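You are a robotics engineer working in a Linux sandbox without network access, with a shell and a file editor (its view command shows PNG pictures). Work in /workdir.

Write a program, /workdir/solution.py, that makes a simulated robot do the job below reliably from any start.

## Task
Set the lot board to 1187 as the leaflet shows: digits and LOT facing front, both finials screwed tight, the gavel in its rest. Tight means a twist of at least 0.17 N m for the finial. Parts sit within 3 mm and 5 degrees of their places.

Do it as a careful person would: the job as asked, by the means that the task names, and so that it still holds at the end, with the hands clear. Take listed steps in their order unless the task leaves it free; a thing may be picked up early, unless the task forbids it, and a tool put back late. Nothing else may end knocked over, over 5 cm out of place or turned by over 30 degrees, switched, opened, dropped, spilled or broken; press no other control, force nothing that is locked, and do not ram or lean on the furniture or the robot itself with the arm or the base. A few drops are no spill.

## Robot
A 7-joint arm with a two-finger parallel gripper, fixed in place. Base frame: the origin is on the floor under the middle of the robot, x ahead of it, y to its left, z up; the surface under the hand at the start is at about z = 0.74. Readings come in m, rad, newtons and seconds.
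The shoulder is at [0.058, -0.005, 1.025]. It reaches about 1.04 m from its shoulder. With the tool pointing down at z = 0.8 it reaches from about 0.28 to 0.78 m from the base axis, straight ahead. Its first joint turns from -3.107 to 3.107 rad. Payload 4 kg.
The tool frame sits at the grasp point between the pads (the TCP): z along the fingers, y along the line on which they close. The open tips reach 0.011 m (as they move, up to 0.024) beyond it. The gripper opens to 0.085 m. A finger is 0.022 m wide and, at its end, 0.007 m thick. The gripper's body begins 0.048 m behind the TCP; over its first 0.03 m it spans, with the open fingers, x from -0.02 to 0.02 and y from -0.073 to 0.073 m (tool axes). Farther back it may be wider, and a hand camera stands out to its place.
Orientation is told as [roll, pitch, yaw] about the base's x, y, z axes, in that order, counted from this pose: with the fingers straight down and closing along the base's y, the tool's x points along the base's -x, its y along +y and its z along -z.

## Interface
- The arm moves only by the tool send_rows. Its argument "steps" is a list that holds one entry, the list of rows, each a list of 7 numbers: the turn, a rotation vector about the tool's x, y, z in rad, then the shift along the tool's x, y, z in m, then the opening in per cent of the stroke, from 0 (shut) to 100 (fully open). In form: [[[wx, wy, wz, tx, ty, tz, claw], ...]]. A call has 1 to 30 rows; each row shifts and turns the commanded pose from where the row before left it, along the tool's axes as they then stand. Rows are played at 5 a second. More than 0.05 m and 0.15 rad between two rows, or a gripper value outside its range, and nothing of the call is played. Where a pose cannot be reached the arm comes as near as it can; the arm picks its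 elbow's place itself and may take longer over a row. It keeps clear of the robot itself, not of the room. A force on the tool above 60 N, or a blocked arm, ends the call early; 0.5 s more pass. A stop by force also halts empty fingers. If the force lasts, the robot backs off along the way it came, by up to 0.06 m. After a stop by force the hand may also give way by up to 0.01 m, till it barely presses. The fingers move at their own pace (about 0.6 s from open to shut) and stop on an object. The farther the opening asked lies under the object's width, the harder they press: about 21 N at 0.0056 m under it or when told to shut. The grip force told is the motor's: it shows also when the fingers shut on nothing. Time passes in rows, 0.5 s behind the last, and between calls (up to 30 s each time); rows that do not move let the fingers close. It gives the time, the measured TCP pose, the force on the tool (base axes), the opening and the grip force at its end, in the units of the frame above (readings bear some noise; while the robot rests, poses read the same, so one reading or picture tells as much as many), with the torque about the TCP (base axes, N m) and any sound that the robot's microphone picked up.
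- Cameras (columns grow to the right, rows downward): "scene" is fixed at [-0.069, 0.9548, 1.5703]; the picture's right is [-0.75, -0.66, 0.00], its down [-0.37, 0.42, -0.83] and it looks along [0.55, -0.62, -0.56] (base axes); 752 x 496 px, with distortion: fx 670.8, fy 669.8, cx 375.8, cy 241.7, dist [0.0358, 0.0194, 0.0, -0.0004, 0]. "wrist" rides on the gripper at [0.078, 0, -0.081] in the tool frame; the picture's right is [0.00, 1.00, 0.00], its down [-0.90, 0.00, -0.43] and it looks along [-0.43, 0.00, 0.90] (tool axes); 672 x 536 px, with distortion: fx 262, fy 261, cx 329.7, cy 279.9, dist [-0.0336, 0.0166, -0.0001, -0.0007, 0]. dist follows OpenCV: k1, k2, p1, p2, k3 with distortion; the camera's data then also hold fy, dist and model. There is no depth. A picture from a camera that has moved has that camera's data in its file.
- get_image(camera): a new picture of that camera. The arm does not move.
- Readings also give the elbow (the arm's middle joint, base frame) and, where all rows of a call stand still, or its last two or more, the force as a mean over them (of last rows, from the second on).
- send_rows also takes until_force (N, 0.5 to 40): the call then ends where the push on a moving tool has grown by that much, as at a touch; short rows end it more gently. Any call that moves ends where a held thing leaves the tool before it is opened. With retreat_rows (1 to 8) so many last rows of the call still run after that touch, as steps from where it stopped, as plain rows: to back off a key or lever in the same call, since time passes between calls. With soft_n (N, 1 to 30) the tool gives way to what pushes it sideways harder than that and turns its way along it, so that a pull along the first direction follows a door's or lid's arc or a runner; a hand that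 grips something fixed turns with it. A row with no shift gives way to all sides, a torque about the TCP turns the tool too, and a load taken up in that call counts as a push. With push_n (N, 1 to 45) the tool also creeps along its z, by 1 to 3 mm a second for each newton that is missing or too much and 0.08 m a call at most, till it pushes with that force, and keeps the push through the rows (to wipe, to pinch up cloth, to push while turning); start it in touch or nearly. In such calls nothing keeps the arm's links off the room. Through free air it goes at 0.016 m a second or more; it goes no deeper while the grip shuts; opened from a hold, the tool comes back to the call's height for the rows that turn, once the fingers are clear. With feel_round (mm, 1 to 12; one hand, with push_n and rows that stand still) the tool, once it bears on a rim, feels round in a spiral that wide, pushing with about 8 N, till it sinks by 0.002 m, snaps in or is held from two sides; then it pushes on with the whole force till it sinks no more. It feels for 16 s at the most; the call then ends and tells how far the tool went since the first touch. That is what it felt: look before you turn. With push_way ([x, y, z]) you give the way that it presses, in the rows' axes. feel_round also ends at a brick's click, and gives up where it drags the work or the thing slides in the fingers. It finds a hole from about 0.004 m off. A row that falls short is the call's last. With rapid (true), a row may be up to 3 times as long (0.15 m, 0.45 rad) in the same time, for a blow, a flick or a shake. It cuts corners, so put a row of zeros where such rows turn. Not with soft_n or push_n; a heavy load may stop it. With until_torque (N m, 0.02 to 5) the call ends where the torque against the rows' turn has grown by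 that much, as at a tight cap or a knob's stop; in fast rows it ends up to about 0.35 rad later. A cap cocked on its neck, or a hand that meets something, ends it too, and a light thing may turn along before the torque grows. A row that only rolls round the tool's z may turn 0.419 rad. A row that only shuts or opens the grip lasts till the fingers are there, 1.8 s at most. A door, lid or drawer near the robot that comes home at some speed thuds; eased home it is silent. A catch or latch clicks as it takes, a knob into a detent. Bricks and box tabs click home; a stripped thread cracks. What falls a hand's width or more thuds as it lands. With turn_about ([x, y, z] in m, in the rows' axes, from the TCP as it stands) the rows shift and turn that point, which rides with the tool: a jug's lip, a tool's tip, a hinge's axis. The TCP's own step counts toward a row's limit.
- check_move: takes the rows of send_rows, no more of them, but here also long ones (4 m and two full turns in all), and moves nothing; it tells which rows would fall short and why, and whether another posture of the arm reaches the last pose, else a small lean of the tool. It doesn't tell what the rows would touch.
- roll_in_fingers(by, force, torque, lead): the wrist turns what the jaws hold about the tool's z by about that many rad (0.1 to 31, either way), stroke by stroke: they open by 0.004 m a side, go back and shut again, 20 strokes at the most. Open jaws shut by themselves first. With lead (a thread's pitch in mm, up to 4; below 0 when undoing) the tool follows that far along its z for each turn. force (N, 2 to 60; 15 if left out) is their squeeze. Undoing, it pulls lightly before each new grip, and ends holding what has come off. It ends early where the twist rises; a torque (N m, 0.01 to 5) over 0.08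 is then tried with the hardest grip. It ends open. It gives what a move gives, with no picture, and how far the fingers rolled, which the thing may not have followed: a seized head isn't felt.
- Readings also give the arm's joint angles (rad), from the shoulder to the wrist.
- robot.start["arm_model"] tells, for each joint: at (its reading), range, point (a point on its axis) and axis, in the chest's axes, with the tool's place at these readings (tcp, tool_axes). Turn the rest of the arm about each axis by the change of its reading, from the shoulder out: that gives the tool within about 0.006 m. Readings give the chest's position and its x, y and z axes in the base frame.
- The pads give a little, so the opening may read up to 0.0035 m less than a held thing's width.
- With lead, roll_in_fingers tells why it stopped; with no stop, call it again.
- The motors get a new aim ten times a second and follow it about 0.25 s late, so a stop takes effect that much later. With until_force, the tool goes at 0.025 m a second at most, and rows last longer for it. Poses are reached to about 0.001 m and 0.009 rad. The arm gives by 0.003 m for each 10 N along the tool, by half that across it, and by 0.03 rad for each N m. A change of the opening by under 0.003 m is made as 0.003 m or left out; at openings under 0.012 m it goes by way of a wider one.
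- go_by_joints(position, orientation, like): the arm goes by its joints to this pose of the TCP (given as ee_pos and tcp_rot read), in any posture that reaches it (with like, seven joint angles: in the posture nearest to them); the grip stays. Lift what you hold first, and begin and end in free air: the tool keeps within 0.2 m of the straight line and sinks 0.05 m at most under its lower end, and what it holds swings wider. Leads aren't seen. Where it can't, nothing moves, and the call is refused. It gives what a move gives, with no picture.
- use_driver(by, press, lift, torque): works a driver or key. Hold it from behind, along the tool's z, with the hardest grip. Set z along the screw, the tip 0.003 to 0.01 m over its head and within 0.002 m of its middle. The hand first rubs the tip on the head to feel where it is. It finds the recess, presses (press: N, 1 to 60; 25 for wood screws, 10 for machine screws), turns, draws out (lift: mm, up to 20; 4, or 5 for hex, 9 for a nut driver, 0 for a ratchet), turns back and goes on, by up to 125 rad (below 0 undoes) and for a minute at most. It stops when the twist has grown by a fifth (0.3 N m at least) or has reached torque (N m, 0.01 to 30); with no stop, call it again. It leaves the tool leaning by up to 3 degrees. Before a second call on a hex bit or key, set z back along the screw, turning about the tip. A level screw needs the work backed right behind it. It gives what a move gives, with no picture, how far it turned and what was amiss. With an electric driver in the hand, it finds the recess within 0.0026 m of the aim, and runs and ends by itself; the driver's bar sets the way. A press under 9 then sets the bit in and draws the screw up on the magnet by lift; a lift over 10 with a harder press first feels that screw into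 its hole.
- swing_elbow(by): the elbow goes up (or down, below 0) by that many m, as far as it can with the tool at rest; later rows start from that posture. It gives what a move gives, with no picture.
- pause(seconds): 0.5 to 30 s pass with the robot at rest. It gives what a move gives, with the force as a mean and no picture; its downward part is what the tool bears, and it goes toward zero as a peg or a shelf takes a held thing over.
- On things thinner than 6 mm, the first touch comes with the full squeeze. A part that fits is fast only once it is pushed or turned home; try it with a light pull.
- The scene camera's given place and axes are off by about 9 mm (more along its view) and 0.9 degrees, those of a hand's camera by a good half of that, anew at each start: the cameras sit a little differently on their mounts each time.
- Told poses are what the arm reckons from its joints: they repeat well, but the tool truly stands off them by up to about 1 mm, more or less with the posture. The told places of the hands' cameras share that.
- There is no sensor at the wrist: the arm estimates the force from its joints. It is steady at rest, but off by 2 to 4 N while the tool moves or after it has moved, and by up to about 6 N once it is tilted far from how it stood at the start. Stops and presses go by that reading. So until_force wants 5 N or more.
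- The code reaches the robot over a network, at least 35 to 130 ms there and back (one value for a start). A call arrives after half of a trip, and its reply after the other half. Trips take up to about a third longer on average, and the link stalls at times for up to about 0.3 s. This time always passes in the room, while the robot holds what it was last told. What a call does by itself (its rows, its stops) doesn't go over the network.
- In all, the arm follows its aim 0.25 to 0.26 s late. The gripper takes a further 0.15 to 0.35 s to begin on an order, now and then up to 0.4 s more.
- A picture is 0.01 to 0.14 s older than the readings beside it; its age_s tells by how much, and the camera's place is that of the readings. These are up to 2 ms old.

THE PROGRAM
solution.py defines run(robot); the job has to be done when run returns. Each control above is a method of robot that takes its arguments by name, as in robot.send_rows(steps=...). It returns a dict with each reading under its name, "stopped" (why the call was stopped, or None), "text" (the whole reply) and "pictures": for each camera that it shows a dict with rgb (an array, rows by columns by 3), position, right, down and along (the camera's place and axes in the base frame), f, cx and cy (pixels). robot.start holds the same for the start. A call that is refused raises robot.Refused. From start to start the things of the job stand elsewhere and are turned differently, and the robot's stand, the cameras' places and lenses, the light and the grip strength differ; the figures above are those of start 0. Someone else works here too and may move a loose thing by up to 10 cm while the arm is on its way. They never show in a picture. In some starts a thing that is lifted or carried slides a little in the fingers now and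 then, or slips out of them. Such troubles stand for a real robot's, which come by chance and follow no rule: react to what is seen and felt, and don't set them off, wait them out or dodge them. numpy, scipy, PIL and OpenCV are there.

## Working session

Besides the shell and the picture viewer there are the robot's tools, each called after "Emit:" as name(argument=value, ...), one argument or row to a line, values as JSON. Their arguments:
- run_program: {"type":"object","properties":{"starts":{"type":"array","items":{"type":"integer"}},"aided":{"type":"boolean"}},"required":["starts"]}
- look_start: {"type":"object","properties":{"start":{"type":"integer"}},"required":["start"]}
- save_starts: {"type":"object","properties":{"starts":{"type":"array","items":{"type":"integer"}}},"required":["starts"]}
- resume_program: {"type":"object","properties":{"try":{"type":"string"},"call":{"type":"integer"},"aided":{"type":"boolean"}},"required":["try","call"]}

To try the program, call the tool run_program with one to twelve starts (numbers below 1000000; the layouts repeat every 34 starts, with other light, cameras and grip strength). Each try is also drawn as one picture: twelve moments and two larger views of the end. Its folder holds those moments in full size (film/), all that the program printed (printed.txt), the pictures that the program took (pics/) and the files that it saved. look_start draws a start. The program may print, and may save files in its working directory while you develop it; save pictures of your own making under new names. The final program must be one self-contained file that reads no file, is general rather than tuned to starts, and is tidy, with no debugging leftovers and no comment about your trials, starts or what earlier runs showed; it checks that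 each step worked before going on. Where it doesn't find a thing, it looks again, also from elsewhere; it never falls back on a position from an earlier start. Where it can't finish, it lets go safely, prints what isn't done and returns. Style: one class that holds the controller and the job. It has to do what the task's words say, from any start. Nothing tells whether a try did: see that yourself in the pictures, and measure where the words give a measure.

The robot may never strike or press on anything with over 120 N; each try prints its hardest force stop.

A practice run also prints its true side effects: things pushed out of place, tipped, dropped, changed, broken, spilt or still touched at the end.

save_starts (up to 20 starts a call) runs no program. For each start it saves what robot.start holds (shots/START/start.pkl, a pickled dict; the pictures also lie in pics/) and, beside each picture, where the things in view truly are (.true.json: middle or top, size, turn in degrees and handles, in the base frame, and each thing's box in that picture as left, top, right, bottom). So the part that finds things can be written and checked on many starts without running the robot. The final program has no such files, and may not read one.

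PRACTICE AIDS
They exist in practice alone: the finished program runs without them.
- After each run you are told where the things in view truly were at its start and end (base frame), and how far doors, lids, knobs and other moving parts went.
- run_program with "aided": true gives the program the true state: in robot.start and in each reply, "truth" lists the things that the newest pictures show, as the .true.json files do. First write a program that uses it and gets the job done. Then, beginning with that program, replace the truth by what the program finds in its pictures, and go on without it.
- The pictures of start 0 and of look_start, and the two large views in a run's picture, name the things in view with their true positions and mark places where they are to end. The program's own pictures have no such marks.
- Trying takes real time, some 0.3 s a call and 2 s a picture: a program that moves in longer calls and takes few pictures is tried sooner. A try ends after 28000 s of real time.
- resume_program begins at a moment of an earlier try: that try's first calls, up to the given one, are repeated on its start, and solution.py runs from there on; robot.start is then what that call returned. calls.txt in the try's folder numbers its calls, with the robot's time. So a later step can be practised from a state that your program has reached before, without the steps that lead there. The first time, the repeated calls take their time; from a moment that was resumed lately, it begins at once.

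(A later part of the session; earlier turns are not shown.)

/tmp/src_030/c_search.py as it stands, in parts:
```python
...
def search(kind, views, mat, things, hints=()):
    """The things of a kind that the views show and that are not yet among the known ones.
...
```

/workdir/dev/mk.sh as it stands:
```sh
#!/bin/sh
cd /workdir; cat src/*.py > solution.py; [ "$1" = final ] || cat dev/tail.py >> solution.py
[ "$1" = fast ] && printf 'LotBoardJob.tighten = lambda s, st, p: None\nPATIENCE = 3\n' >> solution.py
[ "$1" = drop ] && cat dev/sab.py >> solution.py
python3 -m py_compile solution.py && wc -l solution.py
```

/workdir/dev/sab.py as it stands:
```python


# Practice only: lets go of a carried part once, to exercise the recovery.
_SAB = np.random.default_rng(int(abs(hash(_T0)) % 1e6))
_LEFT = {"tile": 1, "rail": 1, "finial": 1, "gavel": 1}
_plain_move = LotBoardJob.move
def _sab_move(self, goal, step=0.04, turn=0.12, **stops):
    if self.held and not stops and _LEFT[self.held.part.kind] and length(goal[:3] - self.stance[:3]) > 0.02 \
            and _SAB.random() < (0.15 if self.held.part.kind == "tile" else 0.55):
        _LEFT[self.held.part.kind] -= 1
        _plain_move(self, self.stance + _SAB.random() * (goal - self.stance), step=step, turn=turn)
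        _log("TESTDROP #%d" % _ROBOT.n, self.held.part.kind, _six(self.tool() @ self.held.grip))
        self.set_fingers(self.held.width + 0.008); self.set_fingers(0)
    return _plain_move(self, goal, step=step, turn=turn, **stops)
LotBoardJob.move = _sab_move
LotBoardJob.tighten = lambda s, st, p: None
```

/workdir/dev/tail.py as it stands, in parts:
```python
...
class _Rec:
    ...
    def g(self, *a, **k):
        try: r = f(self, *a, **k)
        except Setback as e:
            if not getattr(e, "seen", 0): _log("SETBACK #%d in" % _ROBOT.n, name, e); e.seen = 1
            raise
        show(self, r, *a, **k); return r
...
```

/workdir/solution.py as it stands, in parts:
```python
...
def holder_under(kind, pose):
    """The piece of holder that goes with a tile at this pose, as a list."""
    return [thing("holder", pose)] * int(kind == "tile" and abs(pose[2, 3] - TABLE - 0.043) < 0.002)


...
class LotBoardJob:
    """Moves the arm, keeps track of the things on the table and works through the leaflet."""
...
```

```bash
cd /workdir; grep -a -v "stock.*\(tile\|board\|gavel\)\|swing_el" runs/033_start51/log.txt | cut -c1-250 | head -60
```

```text
   #2 go_by_joints  [1.0, 1.2, 0.2] [-0.13, 0.25, 0.02] 0.0851
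calibrated 14 [ 1.2  1.6  3.1  0.  -0.   0.5] [580.2  50.3 740.    0.   -0.    0. ] mat [-0.34 -0.6   0.43  0.58]
  stock #31 leaflet None 0.0 [768.9  99.3 740.   -0.   -0.   11.1]
  stock #31 finial None 0.0 [ 796.6 -100.3  753.1   33.5 -128.8  -94. ]
      fit #38 refit finial 0.70 [ 796.4 -100.4  753.1   33.3 -128.9  -94.1] d [ 0.3 -0.  -0.  -0.  -0.1  0. ] ERR [0.3 0.1 0.3] yaw 40.0 tilt 108
      fit #38 refit finial 0.70 [ 796.3 -100.3  753.5   37.1 -128.8  -95.8] d [ 0.1  0.4  0.  -0.2  0.  -3.1] ERR [0.1 0.2 0.8] yaw 40.0 tilt 108
  studied #38 finial None 0.0 [ 796.4 -100.4  753.1   33.3 -128.9  -94.1]
  DRAG #38 finial [ 0.8  -0.1   0.79 -1.05 -0.22 -0.12] [-35.   0.   0.]
   #42 send_rows stopped in row 12: the force on the tool changed by as much as was asked; the commanded pose now lies on the row's line, as far along as the tool got [-0.5, -0.5, 2.5] [0.24, 0.22, 0.09] 0.0
      move #42 False [ 798.6 -104.2  788.1] err [ 0.6  0.2  3.2 -1.8  1.5  1.4] [-0.5, -0.5, 2.5] 0.0
      move #44 True [ 763.1 -103.8  824.6] err [ 0.5  0.   0.4  0.1  0.5 -0.9] [-0.9, 0.1, 0.4] 0.0
SETBACK #44 in bring the right finial lay where it couldn't be gripped
  stock #66 leaflet None 0.0 [768.9  99.3 740.   -0.   -0.   11.1]
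  stock #66 finial None 0.0 [ 786.8 -104.5  753.1   20.5 -136.2  -99.5]
      fit #72 refit finial 0.70 [ 786.6 -104.3  753.1   18.9 -137.  -100.1] d [ 0.1  0.1  0.3  0.  -1.3  0.4] ERR [ 0.3 -0.   0.3] yaw 79.0 tilt 108
      fit #72 refit finial 0.69 [ 786.4 -104.2  753.5   17.7 -139.3  -98.1] d [ 0.2  0.5 -0.   2.  -0.9  0.6] ERR [0.3 0.  0.5] yaw 79.0 tilt 108
  studied #72 finial None 0.0 [ 786.6 -104.3  753.1   18.9 -137.  -100.1]
  plan right finial grasp [  0. -20.   2.] [ 0.  1. -0.] gap 0.01 at [ 0.78 -0.1   0.77 -1.27 -0.25 -0.23] to rest [ 0.58 -0.29  0.76 -2.62  0.51 -0.88]
      fit #76 pick finial 0.76 [ 786.5 -104.6  753.1 -105.4  -22.6    4.8] d [-0.2  0.1 -0.3 -0.   0.1  0. ] ERR [ 0.2 -0.4  0.3] yaw 79.0 tilt 108
      fit #76 pick finial 0.71 [ 786.6 -104.4  753.1 -105.4  -22.4    4.7] d [-0.1  0.  -0.1 -0.   0.3  0.1] ERR [ 0.3 -0.2  0.3] yaw 79.0 tilt 108
      move #78 True [781.5 -97.5 771.6] err [-0.3  1.3 -0.8  4.5  2.3 -4.8] [-0.7, 0.2, 0.9] 0.0336
  picked #79 0.0232 40.9
      move #80 True [781.5 -97.5 811.6] err [-0.2  0.7 -1.  -4.3  2.7 -3.9] [0.4, -0.7, -1.0] 0.0232
   #82 send_rows stopped in row 9: the held thing left the tool; the commanded pose is now the measured one [-0.5, 0.5, 0.4] [0.04, 0.18, -0.14] 0.0
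SETBACK #82 in move the part slipped out of the fingers
  stock #103 leaflet None 0.0 [768.9  99.3 740.   -0.   -0.   11.1]
  stock #103 finial None 0.0 [ 761.4 -157.8  753.1   24.9 -133.9  -97.8]
      fit #107 refit finial 0.73 [ 761.3 -157.   753.1   27.7 -132.3  -96.6] d [-0.2  0.3  0.8 -0.   2.5 -0.8] ERR [ 0.9 -0.1  0.3] yaw -139.0 tilt 108
      fit #107 refit finial 0.74 [ 761.1 -157.   753.4   26.  -131.   -96.6] d [ 0.2  0.3 -0.1 -0.9  0.3  1.4] ERR [ 0.6 -0.1  0.8] yaw -139.0 tilt 108
  studied #107 finial None 0.0 [ 761.3 -157.   753.1   27.7 -132.3  -96.6]
  plan right finial grasp [  0. -20.   7.] [ 0.    0.98 -0.21] gap 0.018 at [ 0.76 -0.15  0.77 -1.16 -0.47 -0.21] to rest [ 0.58 -0.29  0.77 -2.62  0.48 -0.83]
      fit #111 pick finial 0.86 [ 760.8 -158.   753.1 -106.1  -21.7   15.9] d [-0.9  0.2 -0.8  0.   0.5  0.2] ERR [ 0.4 -1.2  0.3] yaw -139.0 tilt 108
      fit #111 pick finial 0.76 [ 761.2 -157.   753.1 -106.   -22.2   16.2] d [-0.1  0.  -0.   0.  -0.  -0. ] ERR [ 0.7 -0.2  0.3] yaw -139.0 tilt 108
      move #113 True [ 756.1 -145.4  769.8] err [-0.  -0.2  0.4 -2.9 -0.4 -2.5] [0.7, -1.0, 0.6] 0.0417
  picked #114 0.0235 41.0
      move #115 True [ 756.1 -145.4  809.8] err [-0.3 -0.1  0.5 -2.9 -0.4 -2.5] [-0.4, -0.5, -0.7] 0.0235
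      grip #119 0.96 [ 589.1 -280.7  787.4  -20.8   11.8  -59. ] d [-0.2 -0.4 -0.1 -0.   0.  -0. ] ERR [-0.9 -1.  -0.3] yaw 77.0 tilt 24
      move #120 True [ 576.8 -287.6  776.8] err [-0.6 -0.1  1.   5.1  1.6  1.3] [0.3, -0.7, 0.7] 0.0235
      move #121 True [ 576.8 -287.6  764.3] err [-0.1  0.   1.3  4.1  2.   1.5] [-0.1, -1.7, 0.9] 0.0235
      fit #129 refit finial 0.65 [ 585.1 -282.9  747.    -0.     0.     2.3] d [  0.1  -3.7  -6.   20.6 -12.4  61.4] ERR [1.1 0.1 0. ] yaw 73.0 tilt 0
      fit #129 refit finial 0.78 [ 584.2 -283.   748.6   -0.1   -0.     5.8] d [-0.9 -0.   1.6 -0.1 -0.   3.6] ERR [0.2 0.  1.6] yaw 73.0 tilt 0
      fit #129 refit finial 0.78 [ 584.2 -283.   748.5   -0.2    0.1    5. ] d [ 0.  -0.  -0.1 -0.1  0.1 -0.8] ERR [0.2 0.  1.5] yaw 73.0 tilt 0
  studied #129 finial None 0.0 [ 584.2 -283.   748.5   -0.2    0.1    5. ]
  plan right finial grasp [ 0.  0. 19.] [ 0.  0. -1.] gap 0.018 at [ 0.58 -0.28  0.77 -1.48 -0.    0.  ] to seat [ 0.62 -0.07  0.9  -1.57  0.   -0.  ]
      fit #132 pick finial 0.80 [ 583.8 -282.4  748.5   -0.2    0.1    5.1] d [-0.3  0.7  0.  -0.  -0.   0.1] ERR [-0.2  0.7  1.5] yaw 73.0 tilt 0
      fit #132 pick finial 0.77 [ 584.1 -282.9  748.5   -0.2    0.1    4.4] d [-0.   0.1  0.   0.   0.  -0.6] ERR [0.1 0.1 1.5] yaw 73.0 tilt 0
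      move #134 True [ 584.2 -282.8  767.8] err [ 0.6 -0.3 -0.2 -2.7  0.6  2.2] [1.2, -0.7, 0.6] 0.0417
  picked #135 0.0232 40.4
      move #136 True [ 584.2 -282.8  807.8] err [ 0.2 -0.2 -0.3 -2.7  0.6  2.2] [0.3, 0.4, 0.7] 0.0232
      grip #139 0.86 [622.  -71.7 905.7  -0.1  -0.    0.2] d [ 0.4  0.3 -0.6 -0.   0.  -0. ] ERR [-0.   0.3  0.7] yaw 70.0 tilt 0
      fit #139 refit_board board 0.89 [580.4  50.3 740.1   0.   -0.   -0. ] d [-0.1  0.2  0.1  0.  -0.  -0. ] ERR [0.4 0.3 0.1] yaw -90.0 tilt 0
      move #140 True [619.  -71.8 911.6] err [ 1.2 -0.8 -0.8 -3.2 -1.1  2.1] [0.6, -0.6, 0.5] 0.0232
      move #141 True [619.2 -71.5 907.9] err [ 1.  -1.  -1.  -7.8 -2.1  2.1] [1.6, -0.8, 0.7] 0.0232
      move #142 True [619.2 -71.5 898.9] err [ 0.8 -0.8  0.1 -7.8 -2.1  3.1] [-1.4, 0.9, 2.7] 0.0232
      fit #145 refit_board board 0.90 [580.3  50.4 740.3   0.   -0.   -0. ] d [-0.1  0.   0.1  0.   0.  -0. ] ERR [0.3 0.4 0.3] yaw -90.0 tilt 0
      fit #145 inspect finial 0.72 [620.1 -71.7 878.5  -0.   -0.   -0. ] d [-0.2 -0.   0.3 -0.  -0.  -0. ] ERR [0.1 0.3 0.5] yaw 70.0 tilt 0
DONE #145 right finial t 936.5 real 371
      fit #149 refit gavel 0.65 [393.9 -84.8 757.6   3.1   0.4  15.4] d [-0.1  0.1 -0.  -0.   0.   0.3] ERR [-0.1  0.1 -0.4] yaw -75.0 tilt 2
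      fit #149 refit gavel 0.67 [393.9 -84.8 757.4   2.3  -0.4  15.4] d [-0.1 -0.1 -0.2 -0.9 -0.7  0. ] ERR [-0.1 -0.   0.9] yaw -75.0 tilt 2
  studied #149 gavel None 0.0 [393.9 -84.8 757.6   3.1   0.4  15.4]
```

```bash
cd /workdir && cat > dev/slips.py <<'EOF'
import glob,re,collections,os
stat=collections.defaultdict(lambda:[0,0,[]]); per=collections.defaultdict(lambda:[0,0])
for d in sorted(glob.glob('/workdir/runs/0*_start*')):
    if int(os.path.basename(d)[:3])<15 or not os.path.exists(d+'/log.txt'): continue
    key=None; held=False; test=False
    for l in open(d+'/log.txt',errors='ignore'):
        if l.startswith('  plan'):
            k=next(k for k in('tile','rail','finial','gavel') if k in l); g=re.findall(r'\[(.*?)\]',l)
            a=[round(float(x)) for x in g[0].split()]; z=[round(float(x),1) for x in g[1].split()]
            key=(k,abs(a[0]),abs(a[1]),a[2],abs(z[0]),abs(z[1]),z[2]+0.); held=False; test=False
        elif 'picked #' in l: stat[key][0]+=1; held=True; n0=int(re.search(r'#(\d+)',l)[1]); per[d][0]+=1; F=l.split()[-1]
        elif 'TESTDROP' in l: test=True
        elif 'slipped out' in l and held and not test:
            stat[key][1]+=1; held=False; per[d][1]+=1; stat[key][2].append('%s+%d'%(os.path.basename(d).replace('_start',':'),int(re.search(r'#(\d+)',l)[1])-n0))
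for k in sorted(stat): print(k,stat[k][0],stat[k][1],' '.join(stat[k][2]))
print(collections.Counter(v[1] for v in per.values()))
EOF
python3 dev/slips.py
```

```text
('finial', 0, 0, 19, 0.0, 0.0, -1.0) 127 8 015:15+1 015:15+1 015:5+1 015:9+2 027:12+1 030:37+3 030:40+3 031:48+3
('finial', 0, 0, 23, 0.0, 0.0, -1.0) 1 0 
('finial', 0, 1, 21, 0.0, 0.2, -1.0) 29 3 027:5+3 031:48+2 031:51+3
('finial', 0, 4, 22, 0.0, 0.4, -0.9) 2 0 
('finial', 0, 14, 6, 0.0, 1.0, 0.0) 14 0 
('finial', 0, 15, 15, 0.0, 0.7, -0.7) 2 0 
('finial', 0, 16, -12, 0.0, 0.9, 0.4) 4 0 
('finial', 0, 16, -5, 0.0, 1.0, 0.2) 13 1 031:50+3
('finial', 0, 16, 10, 0.0, 1.0, -0.2) 12 1 031:50+1
('finial', 0, 16, 16, 0.0, 0.8, -0.6) 25 3 015:5+2 025:28+2 027:5+3
('finial', 0, 17, 14, 0.0, 0.9, -0.4) 10 1 030:41+3
('finial', 0, 20, -3, 0.0, 1.0, 0.2) 1 0 
('finial', 0, 20, 2, 0.0, 1.0, 0.0) 11 3 031:51+1 031:51+1 033:51+3
('finial', 0, 20, 7, 0.0, 1.0, -0.2) 19 0 
('finial', 0, 22, -6, 0.0, 1.0, 0.3) 1 0 
('gavel', 0, 38, 13, 0.0, 0.0, -1.0) 6 0 
('gavel', 0, 48, 14, 0.0, 0.0, -1.0) 5 0 
('gavel', 3, 48, 15, 0.2, 0.0, -1.0) 6 0 
('gavel', 4, 38, 15, 0.2, 0.0, -1.0) 1 0 
('gavel', 4, 38, 15, 0.3, 0.0, -1.0) 17 1 031:48+1
('gavel', 4, 48, 16, 0.2, 0.0, -1.0) 36 0 
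('gavel', 5, 48, 16, 0.3, 0.0, -1.0) 33 3 027:14+3 030:37+1 031:48+1
('rail', 0, 17, 14, 0.0, 0.7, -0.7) 3 0 
('rail', 0, 20, 14, 0.0, 0.4, -0.9) 1 0 
('rail', 0, 30, 16, 0.0, 0.0, -1.0) 92 5 025:28+1 025:4+9 027:10+1 030:39+2 031:45+2
('rail', 0, 30, 26, 0.0, 0.0, -1.0) 1 1 025:28+1
('rail', 0, 35, 15, 0.0, 0.2, -1.0) 1 0 
('rail', 0, 55, 26, 0.0, 0.0, -1.0) 1 1 025:28+1
('rail', 13, 16, 0, 0.7, 0.7, 0.0) 7 0 
('rail', 15, 115, 0, 1.0, 0.0, 0.0) 1 0 
('rail', 22, 128, 0, 0.9, 0.5, 0.0) 1 1 025:28+2
('tile', 0, 0, 31, 0.0, 0.0, -1.0) 273 9 015:12+2 015:9+2 025:8+1 027:7+2 030:36+2 030:40+1 030:41+3 031:48+3 031:54+3
('tile', 0, 3, 32, 0.0, 0.1, -1.0) 28 0 
('tile', 0, 5, 32, 0.0, 0.3, -1.0) 13 1 031:54+3
('tile', 0, 7, 32, 0.0, 0.4, -0.9) 4 0 
('tile', 0, 10, -31, 0.0, 0.5, 0.8) 3 0 
('tile', 0, 10, 31, 0.0, 0.5, -0.8) 1 0 
('tile', 0, 17, 27, 0.0, 0.7, -0.7) 6 0 
('tile', 0, 21, 22, 0.0, 0.9, -0.5) 1 0 
('tile', 0, 24, 0, 0.0, 1.0, 0.0) 2 0 
('tile', 12, 2, 0, 0.7, 0.7, 0.0) 1 0 
('tile', 16, 10, 0, 1.0, 0.3, 0.0) 1 0 
('tile', 18, 0, 0, 1.0, 0.0, 0.0) 3 1 027:7+4
('tile', 19, 0, 15, 0.9, 0.0, 0.5) 1 0 
('tile', 20, 0, 29, 0.7, 0.0, -0.7) 1 0 
('tile', 21, 0, 25, 0.9, 0.0, -0.5) 5 0 
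('tile', 22, 0, 7, 1.0, 0.0, 0.3) 1 0 
Counter({0: 52, 1: 10, 2: 10, 5: 2, 3: 1})
```

```bash
cd /workdir && cat > dev/dragtest.py <<'EOF'

# Practice only: pretends once per step that there is no grasp.
_plain_plan = LotBoardJob.plan
def _no_plan(self, part, step):
    if not any(w is None for w in step.tried) and not holder_under(part.kind, part.pose) and (part.kind == "tile" or not _LEFT[part.kind] or _SAB.random() < 0.3):
        return None
    return _plain_plan(self, part, step)
LotBoardJob.plan = _no_plan
EOF
dev/mk.sh drop; cat dev/dragtest.py >> solution.py; python3 -m py_compile solution.py
```

```text
1789 solution.py
```

Emit:
run_program(
  starts=[1,3,6,9,13,17,22,30],
  aided=true,
)

```text
start 1: the program ran to its end; ended at 763 s after 465 calls; force stops 0; side effects: none; picture: runs/034_start1/film.png
truly, at the start (base frame, m): number one tile middle [0.397, 0.313, 0.783], turned -61.0 degrees; number one tile middle [0.708, 0.181, 0.783], turned -102.0 degrees; number eight tile middle [0.734, 0.302, 0.783], turned -102.0 degrees; number seven tile middle [0.367, 0.367, 0.783], turned -61.0 degrees; header rail middle [0.638, -0.252, 0.755], turned -84.0 degrees; gavel middle [0.474, -0.268, 0.753], turned -48.0 degrees; finial middle [0.75, -0.178, 0.752], turned 180.0 degrees; finial middle [0.725, -0.236, 0.756], turned -109.0 degrees; lot board middle [0.58, 0.05, 0.808], turned -90.0 degrees
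truly, at the end (base frame, m): number one tile middle [0.62, 0.076, 0.799], turned -90.0 degrees; number one tile middle [0.62, 0.129, 0.799], turned -90.0 degrees; number eight tile middle [0.62, 0.024, 0.799], turned -90.0 degrees; number seven tile middle [0.62, -0.028, 0.799], turned -90.0 degrees; header rail middle [0.62, 0.05, 0.85], turned -90.0 degrees; gavel middle [0.552, 0.044, 0.781], turned -90.0 degrees; finial middle [0.62, -0.072, 0.887], turned -91.0 degrees; finial middle [0.62, 0.172, 0.887], turned -102.0 degrees; number four tile middle [0.427, 0.259, 0.783], turned -61.0 degrees; lot board middle [0.58, 0.05, 0.808], turned -90.0 degrees; tile holder middle [0.397, 0.313, 0.751], turned -61.0 degrees; number three tile middle [0.72, 0.241, 0.783], turned -102.0 degrees; tile holder middle [0.72, 0.241, 0.751], turned -102.0 degrees
Setback: the part slipped out of the fingers.
Done: tile 1 of 1187.
Done: tile 2 of 1187.
Done: tile 3 of 1187.
Done: tile 4 of 1187.
Setback: the part slipped out of the fingers.
Setback: the header rail lay where it couldn't be gripped.
Done: header rail.
Setback: the part slipped out of the fingers.
Setback: the left finial lay where it couldn't be gripped.
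Done: left finial.
Setback: the right finial lay where it couldn't be gripped.
Done: right finial.
Done: gavel.

start 3: the program ran to its end; ended at 873 s after 514 calls; force stops 0; side effects: none; picture: runs/034_start3/film.png
truly, at the start (base frame, m): number one tile middle [0.405, 0.388, 0.783], turned -85.0 degrees; number one tile middle [0.643, 0.327, 0.783], turned -57.0 degrees; number eight tile middle [0.575, 0.43, 0.783], turned -57.0 degrees; number seven tile middle [0.4, 0.45, 0.783], turned -85.0 degrees; header rail middle [0.714, -0.146, 0.755], turned -87.0 degrees; gavel middle [0.488, -0.183, 0.753], turned -79.0 degrees; finial middle [0.631, 0.017, 0.756], turned -69.0 degrees; finial middle [0.658, -0.181, 0.756], turned -104.0 degrees; number four tile middle [0.41, 0.326, 0.783], turned -85.0 degrees; tile holder middle [0.405, 0.388, 0.751], turned -85.0 degrees; lot board middle [0.53, 0.1, 0.808], turned -90.0 degrees; number three tile middle [0.609, 0.378, 0.783], turned -57.0 degrees; tile holder middle [0.609, 0.378, 0.751], turned -57.0 degrees
truly, at the end (base frame, m): number one tile middle [0.569, 0.178, 0.799], turned -91.0 degrees; number one tile middle [0.57, 0.125, 0.799], turned -90.0 degrees; number eight tile middle [0.569, 0.074, 0.799], turned -90.0 degrees; number seven tile middle [0.569, 0.022, 0.799], turned -91.0 degrees; header rail middle [0.569, 0.1, 0.85], turned -90.0 degrees; gavel middle [0.5, 0.093, 0.781], turned -90.0 degrees; finial middle [0.57, 0.221, 0.887], turned -11.0 degrees; finial middle [0.569, -0.023, 0.887], turned -107.0 degrees; lot board middle [0.529, 0.1, 0.808], turned -90.0 degrees; number four tile middle [0.41, 0.326, 0.783], turned -85.0 degrees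; number three tile middle [0.609, 0.378, 0.783], turned -57.0 degrees
Done: tile 1 of 1187.
Done: tile 2 of 1187.
Setback: the part slipped out of the fingers.
Setback: the tile 3 of 1187 lay where it couldn't be gripped.
Done: tile 3 of 1187.
Done: tile 4 of 1187.
Setback: the header rail lay where it couldn't be gripped.
Setback: the part slipped out of the fingers.
Done: header rail.
Setback: the part slipped out of the fingers.
Setback: the left finial lay where it couldn't be gripped.
Done: left finial.
Setback: the right finial lay where it couldn't be gripped.
Done: right finial.
Setback: the part slipped out of the fingers.
Setback: the gavel lay where it couldn't be gripped.
Done: gavel.

start 6: the program ran to its end; ended at 1345 s after 777 calls; force stops 0; side effects: none; picture: runs/034_start6/film.png
truly, at the start (base frame, m): number one tile middle [0.424, 0.41, 0.783], turned -122.0 degrees; number one tile middle [0.558, 0.32, 0.783], turned -96.0 degrees; number eight tile middle [0.571, 0.443, 0.783], turned -96.0 degrees; number seven tile middle [0.457, 0.463, 0.783], turned -122.0 degrees; header rail middle [0.579, -0.256, 0.755], turned 93.0 degrees; gavel middle [0.375, -0.138, 0.753], turned -109.0 degrees; finial middle [0.682, -0.138, 0.752], turned 157.0 degrees; finial middle [0.651, -0.217, 0.756], turned -76.0 degrees; number four tile middle [0.391, 0.358, 0.783], turned -122.0 degrees; lot board middle [0.53, 0.1, 0.808], turned -90.0 degrees; number three tile middle [0.565, 0.381, 0.783], turned -96.0 degrees; tile holder middle [0.565, 0.381, 0.751], turned -96.0 degrees; leaflet middle [0.739, 0.139, 0.873], turned -86.0 degrees; tile holder middle [0.424, 0.41, 0.751], turned -122.0 degrees
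truly, at the end (base frame, m): number one tile middle [0.572, 0.17, 0.799], turned -92.0 degrees; number one tile middle [0.571, 0.118, 0.799], turned -92.0 degrees; number eight tile middle [0.569, 0.065, 0.799], turned -91.0 degrees; number seven tile middle [0.568, 0.014, 0.799], turned -91.0 degrees; header rail middle [0.57, 0.092, 0.85], turned -91.0 degrees; gavel middle [0.502, 0.087, 0.781], turned -91.0 degrees; finial middle [0.567, -0.031, 0.887], turned 45.0 degrees; finial middle [0.573, 0.213, 0.887], turned -73.0 degrees; lot board middle [0.53, 0.092, 0.808], turned -91.0 degrees; leaflet middle [0.74, 0.139, 0.873], turned -86.0 degrees; number four tile middle [0.391, 0.358, 0.783], turned -122.0 degrees; number three tile middle [0.565, 0.381, 0.783], turned -96.0 degrees
Setback: the part slipped out of the fingers.
Done: tile 1 of 1187.
Done: tile 2 of 1187.
Done: tile 3 of 1187.
Done: tile 4 of 1187.
Setback: the part slipped out of the fingers.
Setback: the header rail lay where it couldn't be gripped.
Done: header rail.
Setback: the left finial lay where it couldn't be gripped.
Setback: the part slipped out of the fingers.
Setback: the left finial lay where it couldn't be gripped.
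Setback: the left finial lay where it couldn't be gripped.
Setback: the left finial lay where it couldn't be gripped.
Setback: the left finial lay where it couldn't be gripped.
Setback: the left finial lay where it couldn't be gripped.
Done: left finial.
Setback: the right finial lay where it couldn't be gripped.
Done: right finial.
Setback: the part slipped out of the fingers.
Setback: the gavel lay where it couldn't be gripped.
Done: gavel.

start 9: the program ran to its end; ended at 961 s after 591 calls; force stops 0; side effects: none; picture: runs/034_start9/film.png
truly, at the start (base frame, m): number one tile middle [0.575, 0.35, 0.783], turned -79.0 degrees; number one tile middle [0.711, 0.29, 0.783], turned -80.0 degrees; number eight tile middle [0.69, 0.412, 0.783], turned -80.0 degrees; number seven tile middle [0.564, 0.411, 0.783], turned -79.0 degrees; header rail middle [0.675, -0.261, 0.755], turned -87.0 degrees; gavel middle [0.543, -0.233, 0.753], turned -78.0 degrees; finial middle [0.746, -0.106, 0.756], turned -102.0 degrees; finial middle [0.741, -0.266, 0.752], turned -3.0 degrees; lot board middle [0.63, 0.05, 0.808], turned -90.0 degrees
truly, at the end (base frame, m): number one tile middle [0.67, 0.129, 0.799], turned -90.0 degrees; number one tile middle [0.67, 0.076, 0.799], turned -90.0 degrees; number eight tile middle [0.671, 0.024, 0.799], turned -90.0 degrees; number seven tile middle [0.67, -0.028, 0.799], turned -90.0 degrees; header rail middle [0.67, 0.05, 0.85], turned -90.0 degrees; gavel middle [0.601, 0.045, 0.781], turned -90.0 degrees; finial middle [0.67, 0.172, 0.887], turned -109.0 degrees; finial middle [0.67, -0.072, 0.887], turned -107.0 degrees; lot board middle [0.63, 0.05, 0.808], turned -90.0 degrees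; number four tile middle [0.588, 0.29, 0.783], turned -79.0 degrees; tile holder middle [0.576, 0.35, 0.751], turned -79.0 degrees
Setback: the part slipped out of the fingers.
Done: tile 1 of 1187.
Done: tile 2 of 1187.
Done: tile 3 of 1187.
Done: tile 4 of 1187.
Setback: the part slipped out of the fingers.
Setback: the header rail lay where it couldn't be gripped.
Done: header rail.
Setback: the part slipped out of the fingers.
Setback: the left finial lay where it couldn't be gripped.
Done: left finial.
Setback: the right finial lay where it couldn't be gripped.
Done: right finial.
Setback: the gavel lay where it couldn't be gripped.
Setback: the part slipped out of the fingers.
Done: gavel.

start 13: the program ran to its end; ended at 1152 s after 655 calls; force stops 0; side effects: none; picture: runs/034_start13/film.png
truly, at the start (base frame, m): number one tile middle [0.518, 0.343, 0.783], turned -100.0 degrees; number one tile middle [0.652, 0.305, 0.783], turned -88.0 degrees; number eight tile middle [0.648, 0.429, 0.783], turned -88.0 degrees; number seven tile middle [0.528, 0.404, 0.783], turned -100.0 degrees; header rail middle [0.645, -0.294, 0.755], turned -88.0 degrees; gavel middle [0.508, -0.241, 0.753], turned -101.0 degrees; finial middle [0.71, -0.059, 0.752], turned 13.0 degrees; finial middle [0.728, -0.172, 0.752], turned -29.0 degrees; lot board middle [0.58, 0.05, 0.808], turned -90.0 degrees
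truly, at the end (base frame, m): number one tile middle [0.614, 0.129, 0.799], turned -94.0 degrees; number one tile middle [0.611, 0.077, 0.799], turned -93.0 degrees; number eight tile middle [0.608, 0.025, 0.799], turned -93.0 degrees; number seven tile middle [0.605, -0.026, 0.799], turned -93.0 degrees; header rail middle [0.61, 0.051, 0.85], turned -93.0 degrees; gavel middle [0.541, 0.049, 0.781], turned -93.0 degrees; finial middle [0.617, 0.173, 0.887], turned -150.0 degrees; finial middle [0.593, -0.105, 0.75], turned 147.0 degrees; lot board middle [0.57, 0.053, 0.808], turned -93.0 degrees; number four tile middle [0.507, 0.282, 0.783], turned -100.0 degrees; tile holder middle [0.518, 0.343, 0.751], turned -100.0 degrees; number three tile middle [0.65, 0.367, 0.783], turned -88.0 degrees
Setback: the part slipped out of the fingers.
Done: tile 1 of 1187.
Done: tile 2 of 1187.
Done: tile 3 of 1187.
Done: tile 4 of 1187.
Setback: the header rail lay where it couldn't be gripped.
Setback: the part slipped out of the fingers.
Done: header rail.
Setback: the part slipped out of the fingers.
Setback: the left finial lay where it couldn't be gripped.
Done: left finial.
Setback: the right finial lay where it couldn't be gripped.
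Done: right finial.
Setback: the gavel lay where it couldn't be gripped.
Setback: the part slipped out of the fingers.
Setback: the gavel has moved.
Done: gavel.

start 17: the program ran to its end; ended at 817 s after 508 calls; force stops 0; side effects: none; picture: runs/034_start17/film.png
truly, at the start (base frame, m): number one tile middle [0.442, 0.285, 0.783], turned -83.0 degrees; number one tile middle [0.549, 0.28, 0.783], turned -103.0 degrees; number eight tile middle [0.576, 0.401, 0.783], turned -103.0 degrees; number seven tile middle [0.434, 0.346, 0.783], turned -83.0 degrees; header rail middle [0.621, -0.295, 0.755], turned -91.0 degrees; gavel middle [0.418, -0.172, 0.753], turned -75.0 degrees; finial middle [0.807, -0.143, 0.756], turned -103.0 degrees; finial middle [0.707, -0.212, 0.752], turned -121.0 degrees; lot board middle [0.58, 0.05, 0.808], turned -90.0 degrees
truly, at the end (base frame, m): number one tile middle [0.62, 0.129, 0.799], turned -90.0 degrees; number one tile middle [0.62, 0.076, 0.799], turned -91.0 degrees; number eight tile middle [0.62, 0.024, 0.799], turned -90.0 degrees; number seven tile middle [0.62, -0.028, 0.799], turned -91.0 degrees; header rail middle [0.62, 0.051, 0.85], turned -90.0 degrees; gavel middle [0.552, 0.045, 0.781], turned -90.0 degrees; finial middle [0.62, -0.072, 0.887], turned 63.0 degrees; finial middle [0.62, 0.172, 0.887], turned -120.0 degrees; number four tile middle [0.45, 0.223, 0.783], turned -83.0 degrees; lot board middle [0.58, 0.05, 0.808], turned -90.0 degrees; tile holder middle [0.442, 0.285, 0.751], turned -83.0 degrees; number three tile middle [0.563, 0.34, 0.783], turned -103.0 degrees; tile holder middle [0.563, 0.34, 0.751], turned -103.0 degrees
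Done: tile 1 of 1187.
Done: tile 2 of 1187.
Setback: the part slipped out of the fingers.
Done: tile 3 of 1187.
Done: tile 4 of 1187.
Setback: the part slipped out of the fingers.
Setback: the header rail lay where it couldn't be gripped.
Done: header rail.
Setback: the part slipped out of the fingers.
Setback: the left finial lay where it couldn't be gripped.
Done: left finial.
Setback: the right finial lay where it couldn't be gripped.
Done: right finial.
Setback: the gavel lay where it couldn't be gripped.
Done: gavel.

start 22: the program ran to its end; ended at 1033 s after 607 calls; force stops 0; side effects: none; picture: runs/034_start22/film.png
truly, at the start (base frame, m): number one tile middle [0.481, 0.472, 0.783], turned -62.0 degrees; number one tile middle [0.602, 0.398, 0.783], turned -96.0 degrees; number eight tile middle [0.614, 0.521, 0.783], turned -96.0 degrees; number seven tile middle [0.451, 0.527, 0.783], turned -62.0 degrees; header rail middle [0.68, -0.115, 0.755], turned -90.0 degrees; gavel middle [0.552, -0.14, 0.753], turned -109.0 degrees; finial middle [0.729, 0.022, 0.752], turned 5.0 degrees; finial middle [0.73, -0.043, 0.752], turned 153.0 degrees; lot board middle [0.63, 0.2, 0.808], turned -90.0 degrees; number four tile middle [0.51, 0.418, 0.783], turned -62.0 degrees; number three tile middle [0.608, 0.459, 0.783], turned -96.0 degrees; tile holder middle [0.481, 0.472, 0.751], turned -62.0 degrees
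truly, at the end (base frame, m): number one tile middle [0.67, 0.278, 0.799], turned -90.0 degrees; number one tile middle [0.67, 0.226, 0.799], turned -90.0 degrees; number eight tile middle [0.67, 0.174, 0.799], turned -90.0 degrees; number seven tile middle [0.67, 0.122, 0.799], turned -90.0 degrees; header rail middle [0.67, 0.2, 0.85], turned -90.0 degrees; gavel middle [0.602, 0.194, 0.781], turned -89.0 degrees; finial middle [0.67, 0.078, 0.887], turned 153.0 degrees; finial middle [0.67, 0.322, 0.887], turned -27.0 degrees; lot board middle [0.63, 0.2, 0.808], turned -90.0 degrees; number four tile middle [0.51, 0.418, 0.783], turned -62.0 degrees
Setback: the part slipped out of the fingers.
Done: tile 1 of 1187.
Done: tile 2 of 1187.
Done: tile 3 of 1187.
Done: tile 4 of 1187.
Setback: the header rail lay where it couldn't be gripped.
Setback: the part slipped out of the fingers.
Done: header rail.
Setback: the part slipped out of the fingers.
Setback: the left finial lay where it couldn't be gripped.
Done: left finial.
Setback: the right finial lay where it couldn't be gripped.
Setback: the part slipped out of the fingers.
Done: right finial.
Setback: the gavel lay where it couldn't be gripped.
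Setback: the part slipped out of the fingers.
Done: gavel.

start 30: the program ran to its end; ended at 1049 s after 642 calls; force stops 0; side effects: none; picture: runs/034_start30/film.png
truly, at the start (base frame, m): number one tile middle [0.459, 0.299, 0.783], turned -85.0 degrees; number one tile middle [0.649, 0.283, 0.783], turned -81.0 degrees; number eight tile middle [0.63, 0.406, 0.783], turned -81.0 degrees; number seven tile middle [0.454, 0.361, 0.783], turned -85.0 degrees; header rail middle [0.63, -0.265, 0.755], turned -90.0 degrees; gavel middle [0.518, -0.264, 0.753], turned -115.0 degrees; finial middle [0.696, -0.119, 0.756], turned -108.0 degrees; finial middle [0.711, -0.209, 0.752], turned -64.0 degrees; lot board middle [0.58, 0.05, 0.808], turned -90.0 degrees
truly, at the end (base frame, m): number one tile middle [0.62, 0.077, 0.799], turned -90.0 degrees; number one tile middle [0.62, 0.128, 0.799], turned -89.0 degrees; number eight tile middle [0.62, 0.024, 0.799], turned -90.0 degrees; number seven tile middle [0.62, -0.028, 0.799], turned -90.0 degrees; header rail middle [0.62, 0.05, 0.85], turned -90.0 degrees; gavel middle [0.553, 0.045, 0.781], turned -90.0 degrees; finial middle [0.62, 0.172, 0.887], turned -9.0 degrees; finial middle [0.62, -0.072, 0.887], turned 1.0 degrees; number four tile middle [0.462, 0.237, 0.783], turned -85.0 degrees; lot board middle [0.58, 0.05, 0.808], turned -90.0 degrees; tile holder middle [0.456, 0.298, 0.751], turned -85.0 degrees; number three tile middle [0.639, 0.345, 0.783], turned -81.0 degrees; tile holder middle [0.639, 0.345, 0.751], turned -81.0 degrees
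Setback: the part slipped out of the fingers.
Done: tile 1 of 1187.
Done: tile 2 of 1187.
Done: tile 3 of 1187.
Done: tile 4 of 1187.
Done: header rail.
Setback: the left finial lay where it couldn't be gripped.
Setback: the finial has moved.
Setback: the part slipped out of the fingers.
Done: left finial.
Setback: the right finial lay where it couldn't be gripped.
Setback: the part slipped out of the fingers.
Setback: the part slipped out of the fingers.
Done: right finial.
Setback: the part slipped out of the fingers.
Setback: the gavel lay where it couldn't be gripped.
Done: gavel.
```

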